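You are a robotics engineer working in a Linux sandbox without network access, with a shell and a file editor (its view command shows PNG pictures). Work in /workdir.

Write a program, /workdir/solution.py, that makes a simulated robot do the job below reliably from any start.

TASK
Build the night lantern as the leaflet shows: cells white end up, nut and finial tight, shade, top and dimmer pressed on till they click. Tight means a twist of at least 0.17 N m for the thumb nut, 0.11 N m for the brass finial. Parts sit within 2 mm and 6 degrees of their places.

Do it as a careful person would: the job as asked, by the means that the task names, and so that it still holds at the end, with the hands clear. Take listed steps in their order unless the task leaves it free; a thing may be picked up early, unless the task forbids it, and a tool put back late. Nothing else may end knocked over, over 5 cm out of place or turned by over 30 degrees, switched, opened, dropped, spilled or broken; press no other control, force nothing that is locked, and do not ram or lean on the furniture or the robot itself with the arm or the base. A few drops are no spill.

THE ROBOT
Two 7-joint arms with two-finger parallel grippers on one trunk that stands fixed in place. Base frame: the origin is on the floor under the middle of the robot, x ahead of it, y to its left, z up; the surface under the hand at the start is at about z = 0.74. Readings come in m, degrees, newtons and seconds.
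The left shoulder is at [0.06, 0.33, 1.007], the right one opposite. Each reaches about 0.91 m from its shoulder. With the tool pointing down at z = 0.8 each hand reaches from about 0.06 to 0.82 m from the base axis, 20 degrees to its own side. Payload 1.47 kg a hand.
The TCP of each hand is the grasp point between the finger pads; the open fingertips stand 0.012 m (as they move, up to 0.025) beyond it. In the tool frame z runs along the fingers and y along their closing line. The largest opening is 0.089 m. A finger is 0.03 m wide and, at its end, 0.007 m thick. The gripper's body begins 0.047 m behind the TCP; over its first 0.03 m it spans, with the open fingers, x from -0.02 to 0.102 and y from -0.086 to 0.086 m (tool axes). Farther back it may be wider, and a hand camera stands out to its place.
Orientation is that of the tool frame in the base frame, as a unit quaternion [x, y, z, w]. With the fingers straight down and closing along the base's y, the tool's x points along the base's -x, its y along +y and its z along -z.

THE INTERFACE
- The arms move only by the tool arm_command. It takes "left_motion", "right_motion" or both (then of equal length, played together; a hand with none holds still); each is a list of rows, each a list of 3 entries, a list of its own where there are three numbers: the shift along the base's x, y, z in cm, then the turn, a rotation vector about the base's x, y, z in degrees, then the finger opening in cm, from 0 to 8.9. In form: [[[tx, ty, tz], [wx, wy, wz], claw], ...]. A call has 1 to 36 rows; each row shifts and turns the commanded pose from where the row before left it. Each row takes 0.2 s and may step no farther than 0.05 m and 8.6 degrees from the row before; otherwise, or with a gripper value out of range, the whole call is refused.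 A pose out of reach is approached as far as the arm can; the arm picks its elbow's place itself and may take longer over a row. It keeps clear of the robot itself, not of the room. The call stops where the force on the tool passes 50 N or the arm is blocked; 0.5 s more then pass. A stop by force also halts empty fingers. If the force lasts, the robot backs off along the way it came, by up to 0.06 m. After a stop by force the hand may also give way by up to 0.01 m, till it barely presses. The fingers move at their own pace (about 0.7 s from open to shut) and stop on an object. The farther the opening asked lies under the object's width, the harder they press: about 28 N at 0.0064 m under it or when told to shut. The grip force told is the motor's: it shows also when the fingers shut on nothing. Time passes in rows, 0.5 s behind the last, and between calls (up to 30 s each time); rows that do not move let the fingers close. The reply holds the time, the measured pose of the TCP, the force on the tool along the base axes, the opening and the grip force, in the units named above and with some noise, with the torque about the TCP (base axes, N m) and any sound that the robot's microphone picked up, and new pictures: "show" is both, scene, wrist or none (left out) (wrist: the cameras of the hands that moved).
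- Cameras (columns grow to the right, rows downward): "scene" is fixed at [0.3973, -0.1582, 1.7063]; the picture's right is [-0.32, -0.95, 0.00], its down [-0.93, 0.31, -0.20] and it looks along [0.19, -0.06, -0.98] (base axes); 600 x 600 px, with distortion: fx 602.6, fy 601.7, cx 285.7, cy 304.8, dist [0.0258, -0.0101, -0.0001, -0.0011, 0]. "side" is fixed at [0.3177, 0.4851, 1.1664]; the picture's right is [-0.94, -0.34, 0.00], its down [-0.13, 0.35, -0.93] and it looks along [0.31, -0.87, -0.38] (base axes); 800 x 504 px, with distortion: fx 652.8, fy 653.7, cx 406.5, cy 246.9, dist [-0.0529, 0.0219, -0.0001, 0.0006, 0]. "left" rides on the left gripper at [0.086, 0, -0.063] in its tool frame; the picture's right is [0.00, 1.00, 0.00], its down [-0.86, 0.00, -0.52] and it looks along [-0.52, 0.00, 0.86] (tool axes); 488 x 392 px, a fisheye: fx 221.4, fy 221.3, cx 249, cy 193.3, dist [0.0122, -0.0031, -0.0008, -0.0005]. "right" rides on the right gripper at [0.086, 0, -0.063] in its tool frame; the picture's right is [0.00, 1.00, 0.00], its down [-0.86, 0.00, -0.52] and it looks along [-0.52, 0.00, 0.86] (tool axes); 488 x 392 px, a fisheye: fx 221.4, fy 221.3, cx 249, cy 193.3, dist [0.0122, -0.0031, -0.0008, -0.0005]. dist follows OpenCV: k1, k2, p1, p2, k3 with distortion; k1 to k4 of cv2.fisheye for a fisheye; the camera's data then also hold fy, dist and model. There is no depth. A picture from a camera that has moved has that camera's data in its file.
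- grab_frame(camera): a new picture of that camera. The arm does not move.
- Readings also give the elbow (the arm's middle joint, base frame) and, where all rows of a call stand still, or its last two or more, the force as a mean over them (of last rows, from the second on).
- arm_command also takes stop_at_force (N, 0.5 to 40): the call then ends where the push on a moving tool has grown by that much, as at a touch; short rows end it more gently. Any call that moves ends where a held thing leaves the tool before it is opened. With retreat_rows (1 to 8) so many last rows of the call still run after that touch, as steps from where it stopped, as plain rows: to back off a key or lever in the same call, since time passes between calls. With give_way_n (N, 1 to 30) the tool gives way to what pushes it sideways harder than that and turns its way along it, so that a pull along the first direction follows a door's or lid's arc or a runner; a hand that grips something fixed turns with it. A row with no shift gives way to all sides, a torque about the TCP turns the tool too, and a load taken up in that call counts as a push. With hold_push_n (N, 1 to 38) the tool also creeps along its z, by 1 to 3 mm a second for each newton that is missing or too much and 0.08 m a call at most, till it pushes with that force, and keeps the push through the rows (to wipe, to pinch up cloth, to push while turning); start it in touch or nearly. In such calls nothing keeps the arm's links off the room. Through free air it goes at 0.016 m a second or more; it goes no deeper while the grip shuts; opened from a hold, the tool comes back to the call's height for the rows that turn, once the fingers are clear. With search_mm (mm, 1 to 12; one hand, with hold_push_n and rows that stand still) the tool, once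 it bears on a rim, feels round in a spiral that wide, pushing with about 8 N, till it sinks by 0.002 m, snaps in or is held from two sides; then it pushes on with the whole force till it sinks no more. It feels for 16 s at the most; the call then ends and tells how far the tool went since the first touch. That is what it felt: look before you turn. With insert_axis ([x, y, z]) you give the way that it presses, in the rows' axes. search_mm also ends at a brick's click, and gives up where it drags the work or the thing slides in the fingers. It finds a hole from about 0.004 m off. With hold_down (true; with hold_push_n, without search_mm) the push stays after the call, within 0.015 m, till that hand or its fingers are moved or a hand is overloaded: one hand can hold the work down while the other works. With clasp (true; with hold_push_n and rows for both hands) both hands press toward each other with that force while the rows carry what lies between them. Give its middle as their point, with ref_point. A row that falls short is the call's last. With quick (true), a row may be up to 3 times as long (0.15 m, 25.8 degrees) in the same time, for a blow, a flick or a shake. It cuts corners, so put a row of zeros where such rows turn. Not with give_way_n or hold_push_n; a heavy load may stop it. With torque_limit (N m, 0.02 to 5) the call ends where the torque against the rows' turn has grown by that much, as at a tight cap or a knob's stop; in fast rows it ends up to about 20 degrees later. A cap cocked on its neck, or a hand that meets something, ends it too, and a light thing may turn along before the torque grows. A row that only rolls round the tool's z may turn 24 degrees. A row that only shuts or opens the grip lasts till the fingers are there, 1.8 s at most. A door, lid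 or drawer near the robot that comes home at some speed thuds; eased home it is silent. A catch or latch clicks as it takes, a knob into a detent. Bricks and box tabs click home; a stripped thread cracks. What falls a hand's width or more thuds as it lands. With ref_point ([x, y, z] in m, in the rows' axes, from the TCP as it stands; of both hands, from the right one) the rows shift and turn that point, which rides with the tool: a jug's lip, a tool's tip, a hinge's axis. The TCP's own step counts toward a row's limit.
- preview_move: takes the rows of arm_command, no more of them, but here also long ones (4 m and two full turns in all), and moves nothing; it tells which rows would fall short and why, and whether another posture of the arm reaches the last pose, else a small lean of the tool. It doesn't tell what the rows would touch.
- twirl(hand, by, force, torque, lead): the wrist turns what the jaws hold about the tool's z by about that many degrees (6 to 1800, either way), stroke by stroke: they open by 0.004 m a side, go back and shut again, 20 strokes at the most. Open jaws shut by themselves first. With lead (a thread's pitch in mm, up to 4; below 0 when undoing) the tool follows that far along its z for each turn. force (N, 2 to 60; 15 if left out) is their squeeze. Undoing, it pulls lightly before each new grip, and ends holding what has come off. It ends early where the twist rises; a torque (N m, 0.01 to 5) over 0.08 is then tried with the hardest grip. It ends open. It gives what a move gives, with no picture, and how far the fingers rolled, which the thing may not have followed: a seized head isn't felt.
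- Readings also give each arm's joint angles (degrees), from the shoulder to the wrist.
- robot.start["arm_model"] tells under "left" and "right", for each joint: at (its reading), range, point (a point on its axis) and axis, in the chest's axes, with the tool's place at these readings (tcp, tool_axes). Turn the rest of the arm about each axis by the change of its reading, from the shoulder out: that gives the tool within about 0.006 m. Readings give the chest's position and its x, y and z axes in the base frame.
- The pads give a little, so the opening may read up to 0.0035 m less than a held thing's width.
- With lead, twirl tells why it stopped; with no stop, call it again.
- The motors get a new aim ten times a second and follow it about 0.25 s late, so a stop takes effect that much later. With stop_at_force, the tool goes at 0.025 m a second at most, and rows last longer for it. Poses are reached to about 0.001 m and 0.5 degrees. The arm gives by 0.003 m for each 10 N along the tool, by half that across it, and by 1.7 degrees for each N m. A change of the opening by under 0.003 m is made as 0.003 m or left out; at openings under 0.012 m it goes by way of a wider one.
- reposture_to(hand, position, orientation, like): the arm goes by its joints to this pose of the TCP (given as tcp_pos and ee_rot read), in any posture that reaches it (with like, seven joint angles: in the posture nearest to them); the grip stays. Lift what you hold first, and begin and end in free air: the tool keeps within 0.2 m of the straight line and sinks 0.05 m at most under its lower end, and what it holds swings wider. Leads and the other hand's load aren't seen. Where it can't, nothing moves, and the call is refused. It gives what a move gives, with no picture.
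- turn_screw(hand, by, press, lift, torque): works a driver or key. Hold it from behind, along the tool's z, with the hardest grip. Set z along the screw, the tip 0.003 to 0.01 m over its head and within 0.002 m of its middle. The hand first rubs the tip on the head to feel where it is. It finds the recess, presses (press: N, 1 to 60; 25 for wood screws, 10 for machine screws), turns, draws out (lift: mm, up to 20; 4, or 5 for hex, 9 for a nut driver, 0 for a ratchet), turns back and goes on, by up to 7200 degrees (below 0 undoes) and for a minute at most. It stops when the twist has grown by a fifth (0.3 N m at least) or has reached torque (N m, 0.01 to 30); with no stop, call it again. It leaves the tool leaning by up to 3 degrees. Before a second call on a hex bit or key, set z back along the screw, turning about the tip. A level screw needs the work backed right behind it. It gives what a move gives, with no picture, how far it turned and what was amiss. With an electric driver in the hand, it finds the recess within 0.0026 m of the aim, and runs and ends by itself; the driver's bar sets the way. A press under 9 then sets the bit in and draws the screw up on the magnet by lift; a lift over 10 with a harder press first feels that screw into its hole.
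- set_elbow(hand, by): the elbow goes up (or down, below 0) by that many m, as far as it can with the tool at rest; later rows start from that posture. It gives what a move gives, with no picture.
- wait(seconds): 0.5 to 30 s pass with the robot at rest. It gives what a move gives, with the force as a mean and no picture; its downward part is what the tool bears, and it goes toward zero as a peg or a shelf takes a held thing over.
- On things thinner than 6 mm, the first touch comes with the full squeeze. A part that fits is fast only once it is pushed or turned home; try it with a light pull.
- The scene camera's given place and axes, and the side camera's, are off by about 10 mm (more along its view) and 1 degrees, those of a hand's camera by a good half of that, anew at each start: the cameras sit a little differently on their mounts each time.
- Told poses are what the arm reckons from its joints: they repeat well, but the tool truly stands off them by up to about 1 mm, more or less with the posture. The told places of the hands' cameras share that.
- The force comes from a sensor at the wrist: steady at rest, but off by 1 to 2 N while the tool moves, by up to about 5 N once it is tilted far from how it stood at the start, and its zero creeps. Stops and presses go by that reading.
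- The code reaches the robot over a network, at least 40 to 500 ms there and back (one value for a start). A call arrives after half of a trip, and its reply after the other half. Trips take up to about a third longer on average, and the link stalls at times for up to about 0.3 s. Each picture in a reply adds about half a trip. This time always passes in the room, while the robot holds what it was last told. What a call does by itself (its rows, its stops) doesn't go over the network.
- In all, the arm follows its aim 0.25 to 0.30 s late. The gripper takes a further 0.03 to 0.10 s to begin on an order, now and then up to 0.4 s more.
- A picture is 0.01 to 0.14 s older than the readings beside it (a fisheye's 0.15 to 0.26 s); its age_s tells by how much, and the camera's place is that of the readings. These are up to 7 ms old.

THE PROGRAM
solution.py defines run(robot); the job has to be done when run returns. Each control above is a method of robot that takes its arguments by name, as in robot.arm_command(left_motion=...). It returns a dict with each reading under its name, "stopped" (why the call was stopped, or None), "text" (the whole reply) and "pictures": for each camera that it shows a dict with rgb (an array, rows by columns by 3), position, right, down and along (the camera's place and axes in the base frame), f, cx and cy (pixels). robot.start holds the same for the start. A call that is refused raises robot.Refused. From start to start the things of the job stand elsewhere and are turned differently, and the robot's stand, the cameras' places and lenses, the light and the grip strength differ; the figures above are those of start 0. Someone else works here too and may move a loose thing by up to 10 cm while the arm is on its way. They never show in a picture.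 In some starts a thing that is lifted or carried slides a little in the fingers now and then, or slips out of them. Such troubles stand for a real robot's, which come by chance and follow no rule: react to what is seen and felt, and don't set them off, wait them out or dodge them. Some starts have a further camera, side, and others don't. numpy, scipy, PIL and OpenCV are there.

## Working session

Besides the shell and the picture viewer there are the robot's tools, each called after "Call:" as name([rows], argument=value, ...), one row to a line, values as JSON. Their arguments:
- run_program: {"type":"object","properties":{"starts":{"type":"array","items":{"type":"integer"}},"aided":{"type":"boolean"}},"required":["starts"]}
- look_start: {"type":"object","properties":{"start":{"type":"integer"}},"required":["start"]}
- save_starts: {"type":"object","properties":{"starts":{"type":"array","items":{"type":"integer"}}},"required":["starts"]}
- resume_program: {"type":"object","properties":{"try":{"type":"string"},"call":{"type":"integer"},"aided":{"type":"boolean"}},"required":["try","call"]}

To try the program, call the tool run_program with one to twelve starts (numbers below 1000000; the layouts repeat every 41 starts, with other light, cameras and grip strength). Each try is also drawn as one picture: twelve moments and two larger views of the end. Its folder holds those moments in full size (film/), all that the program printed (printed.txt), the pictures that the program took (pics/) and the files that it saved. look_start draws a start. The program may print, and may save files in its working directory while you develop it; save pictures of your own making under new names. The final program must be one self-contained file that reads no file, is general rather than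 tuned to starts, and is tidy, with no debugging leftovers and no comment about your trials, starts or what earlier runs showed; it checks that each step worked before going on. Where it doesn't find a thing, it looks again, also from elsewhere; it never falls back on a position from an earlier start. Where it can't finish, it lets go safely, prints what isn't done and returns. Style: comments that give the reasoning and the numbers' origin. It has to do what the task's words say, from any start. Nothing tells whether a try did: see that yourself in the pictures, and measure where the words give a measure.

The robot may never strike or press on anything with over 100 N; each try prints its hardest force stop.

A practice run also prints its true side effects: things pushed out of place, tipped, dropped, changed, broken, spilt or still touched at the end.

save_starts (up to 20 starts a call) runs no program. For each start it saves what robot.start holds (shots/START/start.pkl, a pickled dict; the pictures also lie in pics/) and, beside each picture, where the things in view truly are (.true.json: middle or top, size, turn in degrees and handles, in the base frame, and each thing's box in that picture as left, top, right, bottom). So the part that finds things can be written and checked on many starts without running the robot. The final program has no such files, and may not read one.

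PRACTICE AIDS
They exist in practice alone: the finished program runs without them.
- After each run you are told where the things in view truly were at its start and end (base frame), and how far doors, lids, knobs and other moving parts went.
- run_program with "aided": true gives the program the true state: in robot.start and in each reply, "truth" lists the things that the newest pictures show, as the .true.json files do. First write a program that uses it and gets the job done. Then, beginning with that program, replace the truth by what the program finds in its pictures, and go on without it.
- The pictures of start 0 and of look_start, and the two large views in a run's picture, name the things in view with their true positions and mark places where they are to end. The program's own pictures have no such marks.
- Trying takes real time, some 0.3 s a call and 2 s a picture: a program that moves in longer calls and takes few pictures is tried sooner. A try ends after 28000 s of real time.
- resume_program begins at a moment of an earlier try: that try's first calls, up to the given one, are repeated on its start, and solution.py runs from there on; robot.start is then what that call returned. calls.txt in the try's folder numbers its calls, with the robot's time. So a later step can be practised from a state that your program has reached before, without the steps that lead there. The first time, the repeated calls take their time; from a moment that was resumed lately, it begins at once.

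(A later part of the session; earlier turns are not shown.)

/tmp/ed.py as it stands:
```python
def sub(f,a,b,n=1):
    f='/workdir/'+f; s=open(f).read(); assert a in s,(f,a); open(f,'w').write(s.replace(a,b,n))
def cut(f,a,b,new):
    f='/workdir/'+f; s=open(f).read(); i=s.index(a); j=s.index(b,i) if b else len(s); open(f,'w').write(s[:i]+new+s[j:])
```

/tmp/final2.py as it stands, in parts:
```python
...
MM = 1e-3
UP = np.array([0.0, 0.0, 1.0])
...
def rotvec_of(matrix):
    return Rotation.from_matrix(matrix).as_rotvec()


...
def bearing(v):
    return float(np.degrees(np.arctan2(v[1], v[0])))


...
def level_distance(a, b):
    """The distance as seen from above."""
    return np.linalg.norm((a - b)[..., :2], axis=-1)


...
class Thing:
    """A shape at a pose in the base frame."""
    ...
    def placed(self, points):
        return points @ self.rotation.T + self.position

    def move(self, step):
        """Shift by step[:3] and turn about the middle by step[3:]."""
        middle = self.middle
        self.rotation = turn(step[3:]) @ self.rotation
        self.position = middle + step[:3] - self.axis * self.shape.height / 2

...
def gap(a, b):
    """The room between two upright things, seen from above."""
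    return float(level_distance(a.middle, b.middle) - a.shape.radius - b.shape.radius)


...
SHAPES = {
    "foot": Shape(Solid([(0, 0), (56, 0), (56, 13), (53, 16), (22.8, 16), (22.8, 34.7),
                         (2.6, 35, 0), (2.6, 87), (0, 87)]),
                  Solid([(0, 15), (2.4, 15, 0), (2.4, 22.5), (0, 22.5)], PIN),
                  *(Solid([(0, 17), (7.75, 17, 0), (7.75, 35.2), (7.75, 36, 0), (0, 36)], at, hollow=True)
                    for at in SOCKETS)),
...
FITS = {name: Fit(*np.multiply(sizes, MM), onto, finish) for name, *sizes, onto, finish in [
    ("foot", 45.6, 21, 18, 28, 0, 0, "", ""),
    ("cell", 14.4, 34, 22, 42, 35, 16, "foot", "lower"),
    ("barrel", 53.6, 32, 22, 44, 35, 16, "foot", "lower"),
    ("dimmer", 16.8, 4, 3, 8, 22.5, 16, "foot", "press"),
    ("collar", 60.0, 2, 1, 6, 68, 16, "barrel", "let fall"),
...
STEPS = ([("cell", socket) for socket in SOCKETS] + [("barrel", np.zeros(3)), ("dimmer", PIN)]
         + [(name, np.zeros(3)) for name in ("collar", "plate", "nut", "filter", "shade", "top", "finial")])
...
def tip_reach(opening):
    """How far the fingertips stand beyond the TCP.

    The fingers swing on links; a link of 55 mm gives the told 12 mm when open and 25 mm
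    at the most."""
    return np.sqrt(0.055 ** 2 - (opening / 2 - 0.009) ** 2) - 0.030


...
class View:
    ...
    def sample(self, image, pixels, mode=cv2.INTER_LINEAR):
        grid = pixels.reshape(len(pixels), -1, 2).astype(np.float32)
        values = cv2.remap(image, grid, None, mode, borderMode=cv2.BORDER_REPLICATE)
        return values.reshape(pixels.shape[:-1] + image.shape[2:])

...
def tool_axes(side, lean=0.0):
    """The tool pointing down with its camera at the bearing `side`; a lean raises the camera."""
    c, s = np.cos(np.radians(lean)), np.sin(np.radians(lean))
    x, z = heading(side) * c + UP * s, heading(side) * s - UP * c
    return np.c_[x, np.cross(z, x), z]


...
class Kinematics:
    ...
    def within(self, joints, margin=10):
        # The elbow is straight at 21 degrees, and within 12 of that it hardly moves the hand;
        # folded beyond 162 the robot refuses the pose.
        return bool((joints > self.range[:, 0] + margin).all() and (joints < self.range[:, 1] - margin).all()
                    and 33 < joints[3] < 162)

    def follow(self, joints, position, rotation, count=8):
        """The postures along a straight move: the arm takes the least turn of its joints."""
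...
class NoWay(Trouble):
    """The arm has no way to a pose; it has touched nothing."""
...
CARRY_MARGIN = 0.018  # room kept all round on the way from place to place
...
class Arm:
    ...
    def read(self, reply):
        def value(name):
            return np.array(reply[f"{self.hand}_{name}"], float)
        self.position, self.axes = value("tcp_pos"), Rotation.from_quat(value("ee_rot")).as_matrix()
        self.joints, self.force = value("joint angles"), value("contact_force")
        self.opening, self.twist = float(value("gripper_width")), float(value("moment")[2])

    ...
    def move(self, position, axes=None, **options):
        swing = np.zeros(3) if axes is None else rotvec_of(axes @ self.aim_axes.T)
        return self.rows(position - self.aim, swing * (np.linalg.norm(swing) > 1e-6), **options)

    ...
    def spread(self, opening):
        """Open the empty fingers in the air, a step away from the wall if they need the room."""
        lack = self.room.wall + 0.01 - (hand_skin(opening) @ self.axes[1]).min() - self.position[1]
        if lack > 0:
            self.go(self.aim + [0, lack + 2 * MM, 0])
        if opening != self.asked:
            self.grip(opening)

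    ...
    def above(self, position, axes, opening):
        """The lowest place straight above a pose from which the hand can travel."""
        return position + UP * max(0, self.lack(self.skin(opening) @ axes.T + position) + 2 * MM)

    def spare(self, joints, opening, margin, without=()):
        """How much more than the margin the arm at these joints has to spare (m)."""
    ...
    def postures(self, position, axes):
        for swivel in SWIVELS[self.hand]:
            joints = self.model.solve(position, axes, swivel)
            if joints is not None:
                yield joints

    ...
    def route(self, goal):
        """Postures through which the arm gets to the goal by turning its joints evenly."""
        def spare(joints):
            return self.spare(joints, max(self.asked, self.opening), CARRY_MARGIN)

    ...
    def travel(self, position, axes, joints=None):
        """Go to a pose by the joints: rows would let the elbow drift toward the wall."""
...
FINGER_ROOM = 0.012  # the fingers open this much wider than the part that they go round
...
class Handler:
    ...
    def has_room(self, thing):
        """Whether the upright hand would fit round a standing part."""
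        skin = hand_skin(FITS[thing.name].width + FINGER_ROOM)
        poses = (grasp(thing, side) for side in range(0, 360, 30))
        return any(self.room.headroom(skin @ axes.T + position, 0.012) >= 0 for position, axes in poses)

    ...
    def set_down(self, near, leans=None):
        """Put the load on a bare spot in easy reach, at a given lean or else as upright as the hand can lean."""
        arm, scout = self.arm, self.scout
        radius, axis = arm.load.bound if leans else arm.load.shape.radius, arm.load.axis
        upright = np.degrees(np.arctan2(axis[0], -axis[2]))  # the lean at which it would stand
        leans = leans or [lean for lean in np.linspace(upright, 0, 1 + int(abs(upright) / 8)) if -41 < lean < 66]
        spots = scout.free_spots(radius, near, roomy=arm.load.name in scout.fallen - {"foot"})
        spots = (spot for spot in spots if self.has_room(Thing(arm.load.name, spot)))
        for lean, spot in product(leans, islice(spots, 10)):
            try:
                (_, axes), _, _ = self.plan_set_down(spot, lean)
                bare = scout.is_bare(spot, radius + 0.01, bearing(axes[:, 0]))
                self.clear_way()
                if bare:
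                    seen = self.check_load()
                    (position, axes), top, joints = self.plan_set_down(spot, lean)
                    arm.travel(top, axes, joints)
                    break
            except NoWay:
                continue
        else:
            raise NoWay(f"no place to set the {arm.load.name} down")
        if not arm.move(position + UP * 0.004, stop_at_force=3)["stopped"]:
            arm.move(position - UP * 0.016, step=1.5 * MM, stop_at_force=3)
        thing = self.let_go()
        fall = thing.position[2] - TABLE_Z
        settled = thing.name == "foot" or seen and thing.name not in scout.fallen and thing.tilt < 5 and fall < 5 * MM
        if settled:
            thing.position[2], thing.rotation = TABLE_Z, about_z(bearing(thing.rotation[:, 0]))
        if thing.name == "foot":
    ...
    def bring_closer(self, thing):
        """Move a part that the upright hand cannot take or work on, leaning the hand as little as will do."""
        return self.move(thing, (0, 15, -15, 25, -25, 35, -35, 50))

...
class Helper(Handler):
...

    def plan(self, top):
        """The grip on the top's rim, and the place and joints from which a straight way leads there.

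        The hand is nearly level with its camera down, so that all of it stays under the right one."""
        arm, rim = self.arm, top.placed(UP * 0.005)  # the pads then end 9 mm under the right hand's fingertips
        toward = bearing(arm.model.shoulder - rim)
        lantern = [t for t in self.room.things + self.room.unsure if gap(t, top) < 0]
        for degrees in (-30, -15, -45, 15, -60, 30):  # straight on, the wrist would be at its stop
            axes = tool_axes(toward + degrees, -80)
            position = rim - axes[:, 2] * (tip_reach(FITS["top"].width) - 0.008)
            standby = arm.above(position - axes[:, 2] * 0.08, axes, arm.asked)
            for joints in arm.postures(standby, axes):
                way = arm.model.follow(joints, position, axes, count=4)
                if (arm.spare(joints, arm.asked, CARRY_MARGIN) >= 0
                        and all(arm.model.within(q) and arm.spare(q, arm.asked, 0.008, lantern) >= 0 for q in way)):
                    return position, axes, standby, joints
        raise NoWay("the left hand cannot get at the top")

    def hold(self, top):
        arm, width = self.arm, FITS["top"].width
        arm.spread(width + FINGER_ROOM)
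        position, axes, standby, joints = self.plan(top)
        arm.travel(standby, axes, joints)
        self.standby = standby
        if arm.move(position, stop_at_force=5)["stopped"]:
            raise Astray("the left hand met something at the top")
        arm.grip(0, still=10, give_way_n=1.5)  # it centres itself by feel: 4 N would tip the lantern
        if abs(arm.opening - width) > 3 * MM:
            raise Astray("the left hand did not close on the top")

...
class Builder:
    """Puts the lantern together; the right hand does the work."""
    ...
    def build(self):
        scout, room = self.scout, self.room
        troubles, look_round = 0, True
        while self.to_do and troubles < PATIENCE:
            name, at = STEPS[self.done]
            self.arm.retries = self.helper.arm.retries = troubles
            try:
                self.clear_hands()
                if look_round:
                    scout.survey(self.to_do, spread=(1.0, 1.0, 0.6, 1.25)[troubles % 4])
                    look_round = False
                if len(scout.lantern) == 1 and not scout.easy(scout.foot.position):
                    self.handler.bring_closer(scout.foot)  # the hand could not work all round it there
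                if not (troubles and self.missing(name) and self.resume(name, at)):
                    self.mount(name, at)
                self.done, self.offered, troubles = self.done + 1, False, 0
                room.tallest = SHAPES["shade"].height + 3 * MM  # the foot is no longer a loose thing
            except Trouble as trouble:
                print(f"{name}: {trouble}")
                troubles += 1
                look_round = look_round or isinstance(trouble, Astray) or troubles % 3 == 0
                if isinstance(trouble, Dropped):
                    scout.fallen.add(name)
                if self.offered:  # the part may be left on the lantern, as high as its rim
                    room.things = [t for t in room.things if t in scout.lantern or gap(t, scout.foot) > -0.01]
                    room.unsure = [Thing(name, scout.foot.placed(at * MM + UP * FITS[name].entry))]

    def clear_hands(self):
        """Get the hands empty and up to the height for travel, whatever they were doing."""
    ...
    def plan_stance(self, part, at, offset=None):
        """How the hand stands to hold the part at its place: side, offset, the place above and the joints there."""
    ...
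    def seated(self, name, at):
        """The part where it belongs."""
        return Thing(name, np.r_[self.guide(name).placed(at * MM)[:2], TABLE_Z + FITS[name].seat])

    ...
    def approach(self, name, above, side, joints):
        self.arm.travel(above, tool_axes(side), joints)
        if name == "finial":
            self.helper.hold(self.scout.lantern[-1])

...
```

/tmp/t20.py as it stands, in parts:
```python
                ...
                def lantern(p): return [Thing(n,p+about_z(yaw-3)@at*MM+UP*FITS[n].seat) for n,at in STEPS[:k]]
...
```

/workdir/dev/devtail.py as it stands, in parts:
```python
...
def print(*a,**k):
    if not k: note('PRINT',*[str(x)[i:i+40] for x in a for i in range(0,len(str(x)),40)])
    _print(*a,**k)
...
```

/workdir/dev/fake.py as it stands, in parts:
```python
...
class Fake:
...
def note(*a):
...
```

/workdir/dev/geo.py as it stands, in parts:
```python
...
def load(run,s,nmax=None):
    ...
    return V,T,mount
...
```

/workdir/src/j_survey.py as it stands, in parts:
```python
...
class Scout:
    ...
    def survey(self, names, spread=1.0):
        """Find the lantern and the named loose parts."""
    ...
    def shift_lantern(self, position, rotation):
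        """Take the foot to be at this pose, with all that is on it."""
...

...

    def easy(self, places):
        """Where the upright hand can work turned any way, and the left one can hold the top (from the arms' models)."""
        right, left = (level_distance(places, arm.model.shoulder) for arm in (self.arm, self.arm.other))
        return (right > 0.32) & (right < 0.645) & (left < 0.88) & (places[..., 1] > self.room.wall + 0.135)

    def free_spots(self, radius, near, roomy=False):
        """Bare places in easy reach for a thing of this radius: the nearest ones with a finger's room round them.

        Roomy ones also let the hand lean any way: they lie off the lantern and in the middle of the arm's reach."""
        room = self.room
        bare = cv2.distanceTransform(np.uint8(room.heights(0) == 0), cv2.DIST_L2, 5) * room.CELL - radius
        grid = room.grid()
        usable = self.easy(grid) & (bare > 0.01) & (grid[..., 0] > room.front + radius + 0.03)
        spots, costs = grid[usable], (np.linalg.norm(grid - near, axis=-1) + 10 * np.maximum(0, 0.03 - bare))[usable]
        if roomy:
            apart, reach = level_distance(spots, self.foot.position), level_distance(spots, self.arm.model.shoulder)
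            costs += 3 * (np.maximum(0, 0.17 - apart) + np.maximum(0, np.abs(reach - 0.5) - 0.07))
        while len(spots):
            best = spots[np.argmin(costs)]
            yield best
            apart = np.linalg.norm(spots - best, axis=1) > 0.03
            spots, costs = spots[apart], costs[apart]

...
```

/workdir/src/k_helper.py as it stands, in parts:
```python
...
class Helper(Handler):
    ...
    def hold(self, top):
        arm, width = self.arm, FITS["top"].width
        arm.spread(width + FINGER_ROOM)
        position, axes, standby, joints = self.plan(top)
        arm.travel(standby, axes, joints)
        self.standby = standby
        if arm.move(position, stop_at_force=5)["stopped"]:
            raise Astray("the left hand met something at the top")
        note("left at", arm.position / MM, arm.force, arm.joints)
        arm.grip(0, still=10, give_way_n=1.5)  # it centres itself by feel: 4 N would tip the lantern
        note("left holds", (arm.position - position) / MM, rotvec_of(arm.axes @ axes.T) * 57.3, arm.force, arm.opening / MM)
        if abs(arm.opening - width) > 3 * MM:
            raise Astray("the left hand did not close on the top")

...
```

```bash
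cd /workdir; export OMP_NUM_THREADS=1 OPENBLAS_NUM_THREADS=1; cat > /tmp/t34.py <<'EOF'
import sys; sys.path.insert(0,'/workdir/dev')
import fake
from fake import *
s=int(sys.argv[1]); rb=Fake(s); b=rb.b=Builder(rb); b.clear_hands(); b.scout.survey(b.to_do)
room,scout,arm,left=b.room,b.scout,b.arm,b.helper.arm
foot=scout.foot; room.tallest=SHAPES['shade'].height+3*MM
scout.lantern=[foot]
for name,at in STEPS[:-1]: scout.lantern.append(b.seated(name,at))
room.things=list(scout.lantern); top=scout.lantern[-1]; left.spread(FITS['top'].width+FINGER_ROOM); arm.asked=0; arm.opening=0.024
print('wall',room.wall)
for dy in map(float,sys.argv[2].split(',')):
  for x in (0.36,0.44,0.52,0.60,0.66):
    scout.shift_lantern(np.array([x,room.wall+dy,0.74]),foot.rotation); room.maps={}
    if not scout.easy(foot.position): print(dy,x,'not easy'); continue
    seat=b.seated('finial',np.zeros(3)); arm.load=None
    try: side,_,tp,joints=b.plan_stance(seat,np.zeros(3))
    except NoWay: print(dy,x,'no stance'); continue
    arm.joints,arm.position,arm.axes=joints,tp,tool_axes(side)
    rim=top.placed(UP*0.005); toward=bearing(left.model.shoulder-rim); out=[]
    for degrees in (-30,-15,-45,15,-60,30,-75,45,-90,60):
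        axes=tool_axes(toward+degrees,-80); position=rim-axes[:,2]*(tip_reach(FITS["top"].width)-0.008)
        standby=left.above(position-axes[:,2]*0.08,axes,left.asked); r='-'
        for joints in left.postures(standby,axes):
            way=left.model.follow(joints,position,axes,count=4)
            if left.spare(joints,left.asked,CARRY_MARGIN)>=0 and all(left.model.within(q) and left.spare(q,left.asked,0.008,room.things)>=0 for q in way):
                try: r=len(left.route(joints))
                except NoWay: r='X'
                break
        out.append(f'{degrees}:{r}')
    print(dy,x,'left dist %.2f'%level_distance(foot.position,left.model.shoulder),' '.join(out),flush=True)
EOF
timeout 400 python3 /tmp/t34.py 34 0.56,0.52,0.48 > /tmp/a.txt 2>&1 & timeout 400 python3 /tmp/t34.py 31 0.52,0.48,0.44,0.40 > /tmp/b.txt 2>&1; wait; cat /tmp/a.txt /tmp/b.txt
```

```text
wall -0.497
0.56 0.36 left dist 0.40 -30:- -15:- -45:- 15:- -60:- 30:- -75:- 45:- -90:1 60:-
0.56 0.44 left dist 0.46 -30:- -15:- -45:- 15:- -60:- 30:- -75:- 45:X -90:- 60:-
0.56 0.52 left dist 0.53 -30:- -15:- -45:- 15:- -60:- 30:X -75:- 45:- -90:- 60:-
0.56 0.6 not easy
0.56 0.66 not easy
0.52 0.36 left dist 0.43 -30:- -15:- -45:- 15:- -60:- 30:- -75:- 45:X -90:1 60:-
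0.52 0.44 left dist 0.49 -30:- -15:- -45:- 15:- -60:- 30:3 -75:- 45:X -90:- 60:-
0.52 0.52 left dist 0.55 -30:- -15:- -45:- 15:3 -60:- 30:X -75:- 45:- -90:- 60:-
0.52 0.6 not easy
0.52 0.66 not easy
0.48 0.36 left dist 0.46 -30:- -15:- -45:- 15:- -60:- 30:- -75:1 45:X -90:1 60:X
0.48 0.44 left dist 0.51 -30:- -15:X -45:- 15:- -60:- 30:3 -75:- 45:X -90:1 60:-
0.48 0.52 left dist 0.58 -30:- -15:- -45:- 15:3 -60:- 30:X -75:- 45:X -90:- 60:-
0.48 0.6 left dist 0.64 -30:3 -15:- -45:1 15:3 -60:1 30:3 -75:- 45:- -90:- 60:-
0.48 0.66 not easy
wall -0.497
0.52 0.36 left dist 0.43 -30:- -15:- -45:- 15:- -60:- 30:- -75:1 45:X -90:1 60:-
0.52 0.44 left dist 0.49 -30:- -15:- -45:- 15:- -60:- 30:3 -75:- 45:X -90:- 60:-
0.52 0.52 left dist 0.55 -30:- -15:- -45:- 15:3 -60:- 30:X -75:- 45:- -90:- 60:-
0.52 0.6 not easy
0.52 0.66 not easy
0.48 0.36 left dist 0.46 -30:- -15:- -45:- 15:- -60:2 30:- -75:2 45:X -90:1 60:X
0.48 0.44 left dist 0.51 -30:- -15:- -45:2 15:- -60:1 30:3 -75:1 45:X -90:1 60:-
0.48 0.52 left dist 0.58 -30:1 -15:- -45:1 15:3 -60:1 30:X -75:1 45:X -90:- 60:-
0.48 0.6 left dist 0.64 -30:3 -15:3 -45:1 15:3 -60:- 30:3 -75:- 45:- -90:- 60:-
0.48 0.66 not easy
0.44 0.36 left dist 0.49 -30:- -15:- -45:2 15:- -60:2 30:X -75:1 45:X -90:1 60:X
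0.44 0.44 left dist 0.54 -30:1 -15:- -45:2 15:3 -60:2 30:X -75:1 45:3 -90:1 60:X
0.44 0.52 left dist 0.60 -30:2 -15:2 -45:1 15:2 -60:1 30:3 -75:1 45:X -90:- 60:X
0.44 0.6 left dist 0.66 -30:2 -15:3 -45:1 15:3 -60:1 30:2 -75:- 45:- -90:- 60:X
0.44 0.66 not easy
0.4 0.36 left dist 0.52 -30:2 -15:3 -45:1 15:- -60:1 30:X -75:1 45:3 -90:1 60:X
0.4 0.44 left dist 0.57 -30:1 -15:2 -45:1 15:2 -60:1 30:3 -75:1 45:X -90:1 60:X
0.4 0.52 left dist 0.63 -30:2 -15:3 -45:1 15:2 -60:1 30:3 -75:1 45:X -90:- 60:X
0.4 0.6 left dist 0.69 -30:2 -15:2 -45:1 15:3 -60:1 30:2 -75:- 45:X -90:- 60:X
0.4 0.66 left dist 0.74 -30:- -15:2 -45:- 15:2 -60:- 30:3 -75:- 45:- -90:- 60:X
```

```bash
cd /workdir; export OMP_NUM_THREADS=1 OPENBLAS_NUM_THREADS=1; cat > /tmp/e5.py <<'EOF'
exec(open('/tmp/ed.py').read())
cut('src/k_helper.py','''    def plan(self, top):''','''        if arm.move(position, stop_at_force=5)''','''    def approach(self, top):
        """Go to a place from which a straight way leads to the grip on the top's rim; returns that grip's position.

        The hand is nearly level with its camera down, so that all of it stays under the right one."""
        arm, rim = self.arm, top.placed(UP * 0.005)  # the pads then end 9 mm under the right hand's fingertips
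        toward = bearing(arm.model.shoulder - rim)
        lantern = [t for t in self.room.things + self.room.unsure if gap(t, top) < 0]
        for degrees in (-30, -15, -45, 15, -60, -75, -90, 30):  # straight on, the wrist would be at its stop
            axes = tool_axes(toward + degrees, -80)
            position = rim - axes[:, 2] * (tip_reach(FITS["top"].width) - 0.008)
            standby = arm.above(position - axes[:, 2] * 0.08, axes, arm.asked)
            for joints in arm.postures(standby, axes):
                way = arm.model.follow(joints, position, axes, count=4)
                if (arm.spare(joints, arm.asked, CARRY_MARGIN) >= 0
                        and all(arm.model.within(q) and arm.spare(q, arm.asked, 0.008, lantern) >= 0 for q in way)):
                    with suppress(NoWay):
                        arm.travel(standby, axes, joints)
                        self.standby = standby
                        return position
                    break
        raise NoWay("the left hand cannot get at the top")

    def hold(self, top):
        arm, width = self.arm, FITS["top"].width
        arm.spread(width + FINGER_ROOM)
        position = self.approach(top)
''')
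sub('src/k_helper.py','''        note("left holds", (arm.position - position) / MM, rotvec_of(arm.axes @ axes.T) * 57.3, arm.force, arm.opening / MM)
''','''        note("left holds", (arm.position - position) / MM, arm.force, arm.opening / MM)
''')
cut('src/j_survey.py','''    def easy(self, places):''','''        Roomy ones also''','''    def easy(self, places, name):
        """Where the upright hand can work on a part, turned any way, and the left one reaches (from the arms' models).

        To hold the lantern's top the left wrist goes low, so the foot also has to stand well off the other kit."""
        right, left = (level_distance(places, arm.model.shoulder) for arm in (self.arm, self.arm.other))
        off_wall, farthest = places[..., 1] - self.room.wall, 0.46 if name == "foot" else np.inf
        return (right > 0.32) & (right < 0.645) & (left < 0.88) & (off_wall > 0.135) & (off_wall < farthest)

    def free_spots(self, name, radius, near):
        """Bare places in easy reach for a part of this radius: the nearest ones with a finger's room round them.

''')
sub('src/j_survey.py','''        Roomy ones also let the hand lean any way: they lie off the lantern and in the middle of the arm's reach."""''','''        To stand a fallen part up the hand has to lean: off the lantern and in the middle of the arm's reach it can."""''')
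sub('src/j_survey.py','self.easy(grid)','self.easy(grid, name)')
sub('src/j_survey.py','        if roomy:\n','        if name in self.fallen - {"foot"}:\n')
sub('src/k_handle.py','''        spots = scout.free_spots(radius, near, roomy=arm.load.name in scout.fallen - {"foot"})
        spots = (spot for spot in spots if self.has_room(Thing(arm.load.name, spot)))''','''        name = arm.load.name
        spots = (spot for spot in scout.free_spots(name, radius, near) if self.has_room(Thing(name, spot)))''')
sub('src/k_handle.py','''f"no place to set the {arm.load.name} down"''','''f"no place to set the {name} down"''')
sub('src/l_build.py','''scout.easy(scout.foot.position):
                    self.handler.bring_closer(scout.foot)  # the hand could not work all round it there''','''scout.easy(scout.foot.position, "foot"):
                    self.handler.bring_closer(scout.foot)  # the hands could not work all round it there''')
EOF
python3 /tmp/e5.py; grep -n "def set_down" -A42 src/k_handle.py; (timeout 560 python3 dev/fake.py 34 38 31 39 > /tmp/f1.txt 2>&1 &  timeout 560 python3 dev/fake.py 8 25 29 37 > /tmp/f2.txt 2>&1; wait); cat /tmp/f1.txt /tmp/f2.txt | cut -c1-300; python3 dev/final.py /tmp/final2.py
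```

```text
150:    def set_down(self, near, leans=None):
151-        """Put the load on a bare spot in easy reach, at a given lean or else as upright as the hand can lean."""
152-        arm, scout = self.arm, self.scout
153-        radius, axis = arm.load.bound if leans else arm.load.shape.radius, arm.load.axis
154-        upright = np.degrees(np.arctan2(axis[0], -axis[2]))  # the lean at which it would stand
155-        leans = leans or [lean for lean in np.linspace(upright, 0, 1 + int(abs(upright) / 8)) if -41 < lean < 66]
156-        name = arm.load.name
157-        spots = (spot for spot in scout.free_spots(name, radius, near) if self.has_room(Thing(name, spot)))
158-        for lean, spot in product(leans, islice(spots, 10)):
159-            try:
160-                (_, axes), _, _ = self.plan_set_down(spot, lean)
161-                bare = scout.is_bare(spot, radius + 0.01, bearing(axes[:, 0]))
162-                self.clear_way()
163-                if bare:
164-                    seen = self.check_load()
165-                    (position, axes), top, joints = self.plan_set_down(spot, lean)
166-                    arm.travel(top, axes, joints)
167-                    break
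168-            except NoWay:
169-                continue
170-        else:
171-            raise NoWay(f"no place to set the {name} down")
172-        if not arm.move(position + UP * 0.004, stop_at_force=3)["stopped"]:
173-            arm.move(position - UP * 0.016, step=1.5 * MM, stop_at_force=3)
174-        thing = self.let_go()
175-        fall = thing.position[2] - TABLE_Z
176-        note("set down", thing.name, lean, thing.tilt, fall / MM)
177-        settled = thing.name == "foot" or seen and thing.name not in scout.fallen and thing.tilt < 5 and fall < 5 * MM
178-        if settled:
179-            thing.position[2], thing.rotation = TABLE_Z, about_z(bearing(thing.rotation[:, 0]))
180-        if thing.name == "foot":
181-            scout.lantern = [thing]
182-        self.leave()
183-        if thing.name == "foot":
184-            scout.measure_foot()
185-        if settled:
186-            return thing
187-        self.room.things.remove(thing)
188-        return scout.hunt(thing.name, [np.r_[thing.middle[:2], TABLE_Z]], thing.axis)
189-
190-    def plan_set_down(self, spot, lean):
191-        """The pose in which the load, or a leaning finger first, is about to touch the table, and the way to it."""
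192-        arm, axes = self.arm, tool_axes(0, lean)
34 left [] calls 458 t 778 cpu 46.5 strokes 14 ['foot lean 0', 'cell lean 15', 'collar lean 15']
38 left [] calls 461 t 788 cpu 39.0 strokes 14 ['cell lean 15', 'oblique 105', 'LEFT collar', 'collar lean 35', 'plate lean 25']
31 left [] calls 429 t 723 cpu 25.6 strokes 14 ['collar lean 25', 'filter lean 15']
39 left [] calls 430 t 743 cpu 24.5 strokes 14 ['cell lean 15', 'top lean 15']
8 left [] calls 429 t 730 cpu 24.4 strokes 14 ['oblique 30', 'collar lean 35', 'plate lean 25']
25 left [] calls 416 t 707 cpu 19.9 strokes 14 ['foot lean 0']
29 left [] calls 460 t 785 cpu 23.0 strokes 14 ['foot lean 0', 'dimmer lean 15', 'collar lean 15']
37 left [] calls 457 t 780 cpu 33.0 strokes 14 ['foot lean 0', 'cell lean 15', 'filter lean 15']
2232 lines; longest 120
```

```bash
cd /workdir; python3 dev/final.py; rm -rf /tmp/src_039; cp -r src /tmp/src_039; cp solution.py /tmp/sol_039.py; python3 -c "
import importlib.util as u; s=u.spec_from_file_location('s','/workdir/solution.py'); m=u.module_from_spec(s); s.loader.exec_module(m); print('ok')"
```

```text
2232 lines; longest 120
ok
```

Call:
run_program(starts=[79,75,120,1001,1031])

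```text
start 79: the program ran to its end; ended at 856 s after 457 calls; force stops 0; side effects: none; picture: runs/040_start79/film.png
truly, at the start (base frame, m): lantern foot middle [0.659, -0.139, 0.783], turned -99.0 degrees; green cell middle [0.731, 0.073, 0.765], turned -134.0 degrees; green cell middle [0.7, -0.04, 0.765], turned 63.0 degrees; green cell middle [0.591, -0.34, 0.765], turned -78.0 degrees; battery barrel middle [0.487, -0.011, 0.766], turned -14.0 degrees; brass collar middle [0.85, 0.093, 0.746], turned -111.0 degrees; light plate middle [0.772, -0.073, 0.747], turned 107.0 degrees; amber filter middle [0.521, -0.171, 0.757], turned 161.0 degrees; thumb nut middle [0.572, -0.296, 0.748], turned -70.0 degrees; lantern shade middle [0.697, -0.364, 0.766], turned -52.0 degrees; lantern top middle [0.529, -0.368, 0.753], turned -40.0 degrees; brass finial middle [0.729, -0.242, 0.754], turned -64.0 degrees; dimmer cap middle [0.467, -0.205, 0.747], turned -129.0 degrees; anchor winch middle [0.575, 0.165, 0.747], turned -90.0 degrees
truly, at the end (base frame, m): lantern foot middle [0.659, -0.139, 0.783], turned -100.0 degrees; green cell middle [0.651, -0.148, 0.781], turned 67.0 degrees; green cell middle [0.654, -0.128, 0.781], turned -172.0 degrees; green cell middle [0.67, -0.141, 0.781], turned 63.0 degrees; battery barrel middle [0.659, -0.139, 0.782], turned -17.0 degrees; brass collar middle [0.658, -0.138, 0.762], turned -111.0 degrees; light plate middle [0.659, -0.139, 0.815], turned 101.0 degrees; amber filter middle [0.659, -0.139, 0.834], turned 160.0 degrees; thumb nut middle [0.659, -0.139, 0.825], turned -34.0 degrees; lantern shade middle [0.659, -0.139, 0.843], turned -52.0 degrees; lantern top middle [0.659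, -0.139, 0.876], turned -40.0 degrees; brass finial middle [0.659, -0.139, 0.895], turned 25.0 degrees; dimmer cap middle [0.617, -0.131, 0.764], turned -179.0 degrees; crane tower middle [0.575, 0.33, 0.755], turned -90.0 degrees; model hull middle [0.665, 0.406, 0.802], turned -90.0 degrees; deck crane middle [0.575, 0.25, 0.755], turned -90.0 degrees
The lantern is built.

start 75: the program ran to its end; ended at 862 s after 483 calls; force stops 0; side effects: none; picture: runs/040_start75/film.png
truly, at the start (base frame, m): lantern foot middle [0.503, 0.035, 0.783], turned 75.0 degrees; green cell middle [0.736, 0.057, 0.765], turned -7.0 degrees; green cell middle [0.574, -0.081, 0.765], turned -46.0 degrees; green cell middle [0.6, -0.301, 0.765], turned -60.0 degrees; battery barrel middle [0.67, -0.034, 0.766], turned 13.0 degrees; brass collar middle [0.756, -0.137, 0.746], turned -135.0 degrees; light plate middle [0.511, -0.105, 0.747], turned 101.0 degrees; amber filter middle [0.571, -0.197, 0.757], turned 98.0 degrees; thumb nut middle [0.519, -0.272, 0.748], turned 43.0 degrees; lantern shade middle [0.72, -0.334, 0.766], turned 64.0 degrees; lantern top middle [0.552, -0.425, 0.753], turned 125.0 degrees; brass finial middle [0.673, -0.187, 0.754], turned 81.0 degrees; dimmer cap middle [0.629, -0.204, 0.747], turned -98.0 degrees; anchor winch middle [0.575, 0.165, 0.747], turned -90.0 degrees; deck crane middle [0.575, 0.25, 0.755], turned -90.0 degrees
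truly, at the end (base frame, m): lantern foot middle [0.42, -0.037, 0.783], turned 68.0 degrees; green cell middle [0.429, -0.029, 0.781], turned 30.0 degrees; green cell middle [0.421, -0.049, 0.781], turned 69.0 degrees; green cell middle [0.409, -0.032, 0.781], turned 7.0 degrees; battery barrel middle [0.42, -0.036, 0.782], turned 5.0 degrees; brass collar middle [0.42, -0.036, 0.762], turned -173.0 degrees; light plate middle [0.42, -0.038, 0.815], turned 95.0 degrees; amber filter middle [0.42, -0.037, 0.834], turned 98.0 degrees; thumb nut middle [0.42, -0.037, 0.825], turned 129.0 degrees; lantern shade middle [0.42, -0.038, 0.843], turned 65.0 degrees; lantern top middle [0.42, -0.038, 0.876], turned 125.0 degrees; brass finial middle [0.42, -0.038, 0.895], turned 111.0 degrees; dimmer cap middle [0.46, -0.053, 0.764], turned -150.0 degrees; crane tower middle [0.575, 0.33, 0.755], turned -90.0 degrees; model hull middle [0.665, 0.406, 0.802], turned -90.0 degrees; deck crane middle [0.575, 0.25, 0.755], turned -90.0 degrees
The lantern is built.

start 120: the program ran to its end; ended at 844 s after 469 calls; force stops 0; side effects: none; picture: runs/040_start120/film.png
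truly, at the start (base frame, m): lantern foot middle [0.659, -0.139, 0.783], turned -99.0 degrees; green cell middle [0.731, 0.074, 0.765], turned -134.0 degrees; green cell middle [0.7, -0.039, 0.765], turned 63.0 degrees; green cell middle [0.591, -0.34, 0.765], turned -78.0 degrees; battery barrel middle [0.487, -0.01, 0.766], turned -14.0 degrees; brass collar middle [0.85, 0.093, 0.746], turned -111.0 degrees; light plate middle [0.772, -0.073, 0.747], turned 107.0 degrees; amber filter middle [0.521, -0.171, 0.757], turned 161.0 degrees; thumb nut middle [0.572, -0.295, 0.748], turned -70.0 degrees; lantern shade middle [0.697, -0.363, 0.766], turned -52.0 degrees; lantern top middle [0.53, -0.368, 0.753], turned -40.0 degrees; brass finial middle [0.729, -0.242, 0.754], turned -64.0 degrees; dimmer cap middle [0.467, -0.205, 0.747], turned -129.0 degrees; anchor winch middle [0.575, 0.165, 0.747], turned -90.0 degrees; deck crane middle [0.575, 0.25, 0.755], turned -90.0 degrees
truly, at the end (base frame, m): lantern foot middle [0.657, -0.141, 0.783], turned -98.0 degrees; green cell middle [0.649, -0.15, 0.781], turned 69.0 degrees; green cell middle [0.652, -0.13, 0.781], turned -167.0 degrees; green cell middle [0.669, -0.143, 0.781], turned 64.0 degrees; battery barrel middle [0.657, -0.14, 0.782], turned -14.0 degrees; brass collar middle [0.657, -0.14, 0.762], turned -112.0 degrees; light plate middle [0.658, -0.141, 0.815], turned 101.0 degrees; amber filter middle [0.657, -0.141, 0.834], turned 161.0 degrees; thumb nut middle [0.657, -0.141, 0.825], turned -34.0 degrees; lantern shade middle [0.658, -0.141, 0.843], turned -49.0 degrees; lantern top middle [0.658, -0.141, 0.876], turned -40.0 degrees; brass finial middle [0.658, -0.141, 0.895], turned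 25.0 degrees; dimmer cap middle [0.614, -0.135, 0.764], turned -178.0 degrees; crane tower middle [0.575, 0.33, 0.755], turned -90.0 degrees; model hull middle [0.665, 0.406, 0.802], turned -90.0 degrees; deck crane middle [0.575, 0.25, 0.755], turned -90.0 degrees
The lantern is built.

start 1001: the program ran to its end; ended at 900 s after 467 calls; force stops 0; side effects: none; picture: runs/040_start1001/film.png
truly, at the start (base frame, m): lantern foot middle [0.429, -0.186, 0.783], turned -84.0 degrees; green cell middle [0.607, -0.074, 0.765], turned 164.0 degrees; green cell middle [0.498, -0.062, 0.765], turned -128.0 degrees; green cell middle [0.545, -0.516, 0.765], turned -18.0 degrees; battery barrel middle [0.584, -0.275, 0.766], turned -17.0 degrees; brass collar middle [0.756, -0.104, 0.746], turned 53.0 degrees; light plate middle [0.606, -0.439, 0.747], turned -7.0 degrees; amber filter middle [0.495, -0.31, 0.757], turned 175.0 degrees; thumb nut middle [0.547, -0.366, 0.748], turned -175.0 degrees; lantern shade middle [0.76, -0.446, 0.766], turned -6.0 degrees; lantern top middle [0.438, -0.479, 0.753], turned -136.0 degrees; brass finial middle [0.499, -0.414, 0.754], turned -84.0 degrees; dimmer cap middle [0.66, -0.271, 0.747], turned 81.0 degrees; anchor winch middle [0.525, 0.115, 0.747], turned -90.0 degrees; foremast middle [0.625, 0.115, 0.771], turned -90.0 degrees; deck crane middle [0.525, 0.2, 0.755], turned -90.0 degrees
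truly, at the end (base frame, m): lantern foot middle [0.428, -0.187, 0.783], turned -88.0 degrees; green cell middle [0.422, -0.197, 0.781], turned -76.0 degrees; green cell middle [0.44, -0.186, 0.781], turned 25.0 degrees; green cell middle [0.421, -0.176, 0.781], turned 14.0 degrees; battery barrel middle [0.427, -0.186, 0.782], turned -22.0 degrees; brass collar middle [0.427, -0.186, 0.762], turned 65.0 degrees; light plate middle [0.428, -0.186, 0.815], turned -11.0 degrees; amber filter middle [0.428, -0.187, 0.834], turned 175.0 degrees; thumb nut middle [0.428, -0.187, 0.825], turned -88.0 degrees; lantern shade middle [0.428, -0.186, 0.843], turned -6.0 degrees; lantern top middle [0.428, -0.186, 0.876], turned -136.0 degrees; brass finial middle [0.428, -0.186, 0.895], turned -174.0 degrees; dimmer cap middle [0.385, -0.188, 0.764], turned 23.0 degrees; model hull middle [0.615, 0.356, 0.802], turned -90.0 degrees; crane tower middle [0.525, 0.28, 0.755], turned -90.0 degrees; deck crane middle [0.525, 0.2, 0.755], turned -90.0 degrees
The lantern is built.

start 1031: the program ran to its end; ended at 983 s after 475 calls; force stops 0; side effects: none; picture: runs/040_start1031/film.png
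truly, at the start (base frame, m): lantern foot middle [0.625, -0.485, 0.783], turned -136.0 degrees; green cell middle [0.639, -0.114, 0.765], turned 41.0 degrees; green cell middle [0.481, -0.136, 0.765], turned -102.0 degrees; green cell middle [0.566, -0.238, 0.765], turned -34.0 degrees; battery barrel middle [0.61, 0.03, 0.766], turned 133.0 degrees; brass collar middle [0.641, -0.267, 0.746], turned 49.0 degrees; light plate middle [0.733, -0.084, 0.747], turned -135.0 degrees; amber filter middle [0.48, -0.073, 0.757], turned 83.0 degrees; thumb nut middle [0.346, -0.287, 0.748], turned 99.0 degrees; lantern shade middle [0.545, -0.167, 0.766], turned -59.0 degrees; lantern top middle [0.369, -0.344, 0.753], turned -89.0 degrees; brass finial middle [0.5, -0.276, 0.754], turned -65.0 degrees; dimmer cap middle [0.551, -0.362, 0.747], turned 0.0 degrees; anchor winch middle [0.475, 0.115, 0.747], turned -90.0 degrees; foremast middle [0.575, 0.115, 0.771], turned -90.0 degrees; deck crane middle [0.475, 0.2, 0.755], turned -90.0 degrees
truly, at the end (base frame, m): lantern foot middle [0.466, -0.411, 0.783], turned -59.0 degrees; green cell middle [0.467, -0.423, 0.781], turned 148.0 degrees; green cell middle [0.476, -0.404, 0.781], turned 110.0 degrees; green cell middle [0.455, -0.405, 0.781], turned 72.0 degrees; battery barrel middle [0.466, -0.41, 0.782], turned 121.0 degrees; brass collar middle [0.466, -0.41, 0.762], turned 42.0 degrees; light plate middle [0.467, -0.411, 0.815], turned -146.0 degrees; amber filter middle [0.466, -0.411, 0.834], turned 83.0 degrees; thumb nut middle [0.466, -0.411, 0.825], turned 143.0 degrees; lantern shade middle [0.467, -0.411, 0.843], turned -58.0 degrees; lantern top middle [0.467, -0.411, 0.876], turned 2.0 degrees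; brass finial middle [0.467, -0.411, 0.895], turned 176.0 degrees; dimmer cap middle [0.429, -0.433, 0.764], turned -84.0 degrees; model hull middle [0.565, 0.356, 0.802], turned -90.0 degrees; crane tower middle [0.475, 0.28, 0.755], turned -90.0 degrees; deck crane middle [0.475, 0.2, 0.755], turned -90.0 degrees
The lantern is built.
```

View /workdir/runs/040_start79/film.png

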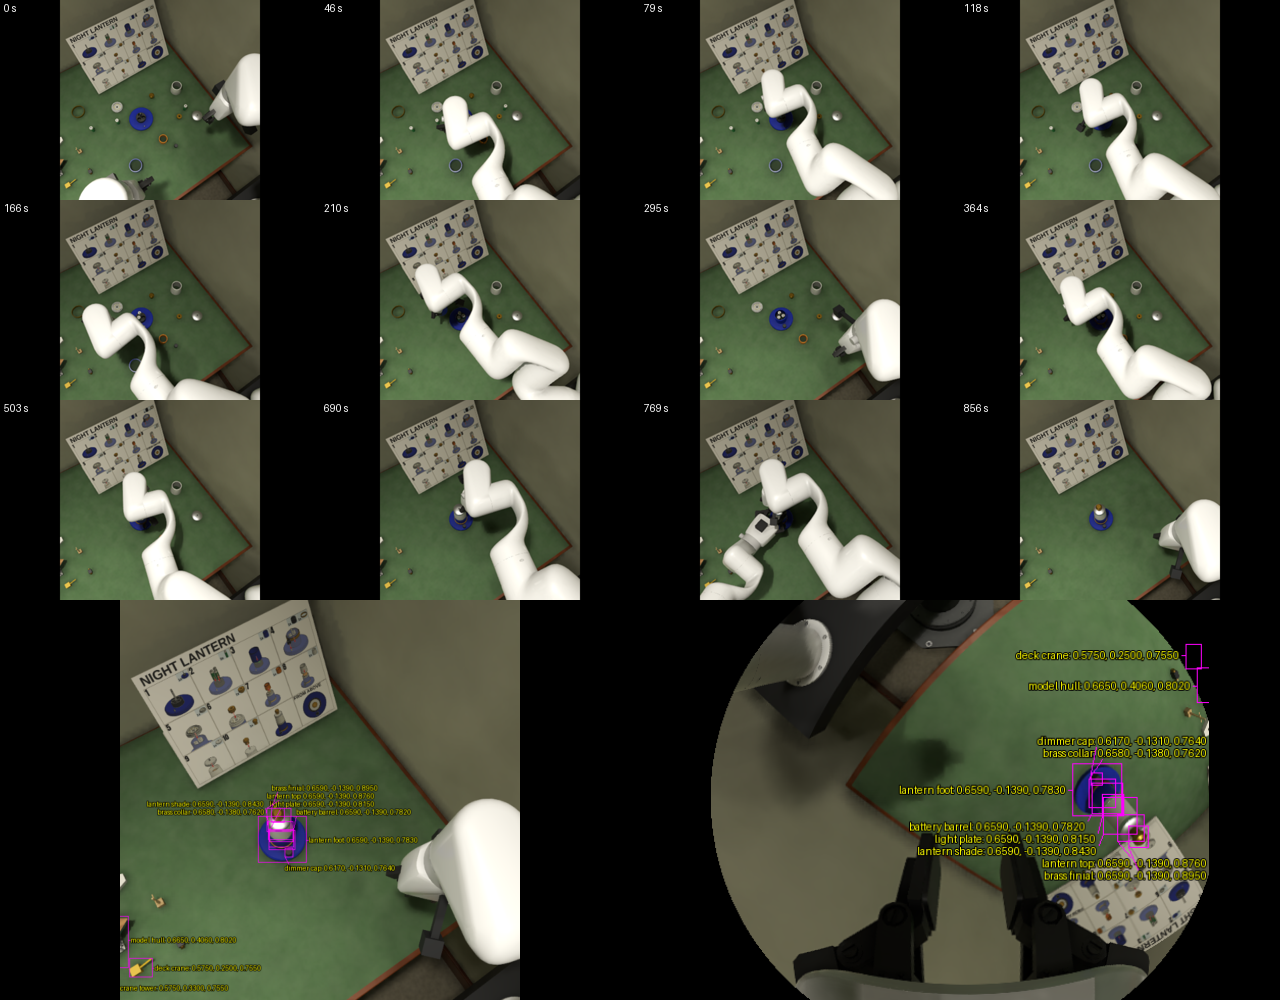

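```bash
python3 -c "
import random; random.seed(20261228); r=random.sample(range(2000,1000000),14); print(r,[x%41 for x in r])"
```

```text
[432891, 399234, 544690, 649372, 96905, 681915, 514785, 526981, 508249, 437939, 953046, 147804, 153881, 262586] [13, 17, 5, 14, 22, 3, 30, 8, 13, 18, 1, 40, 8, 22]
```

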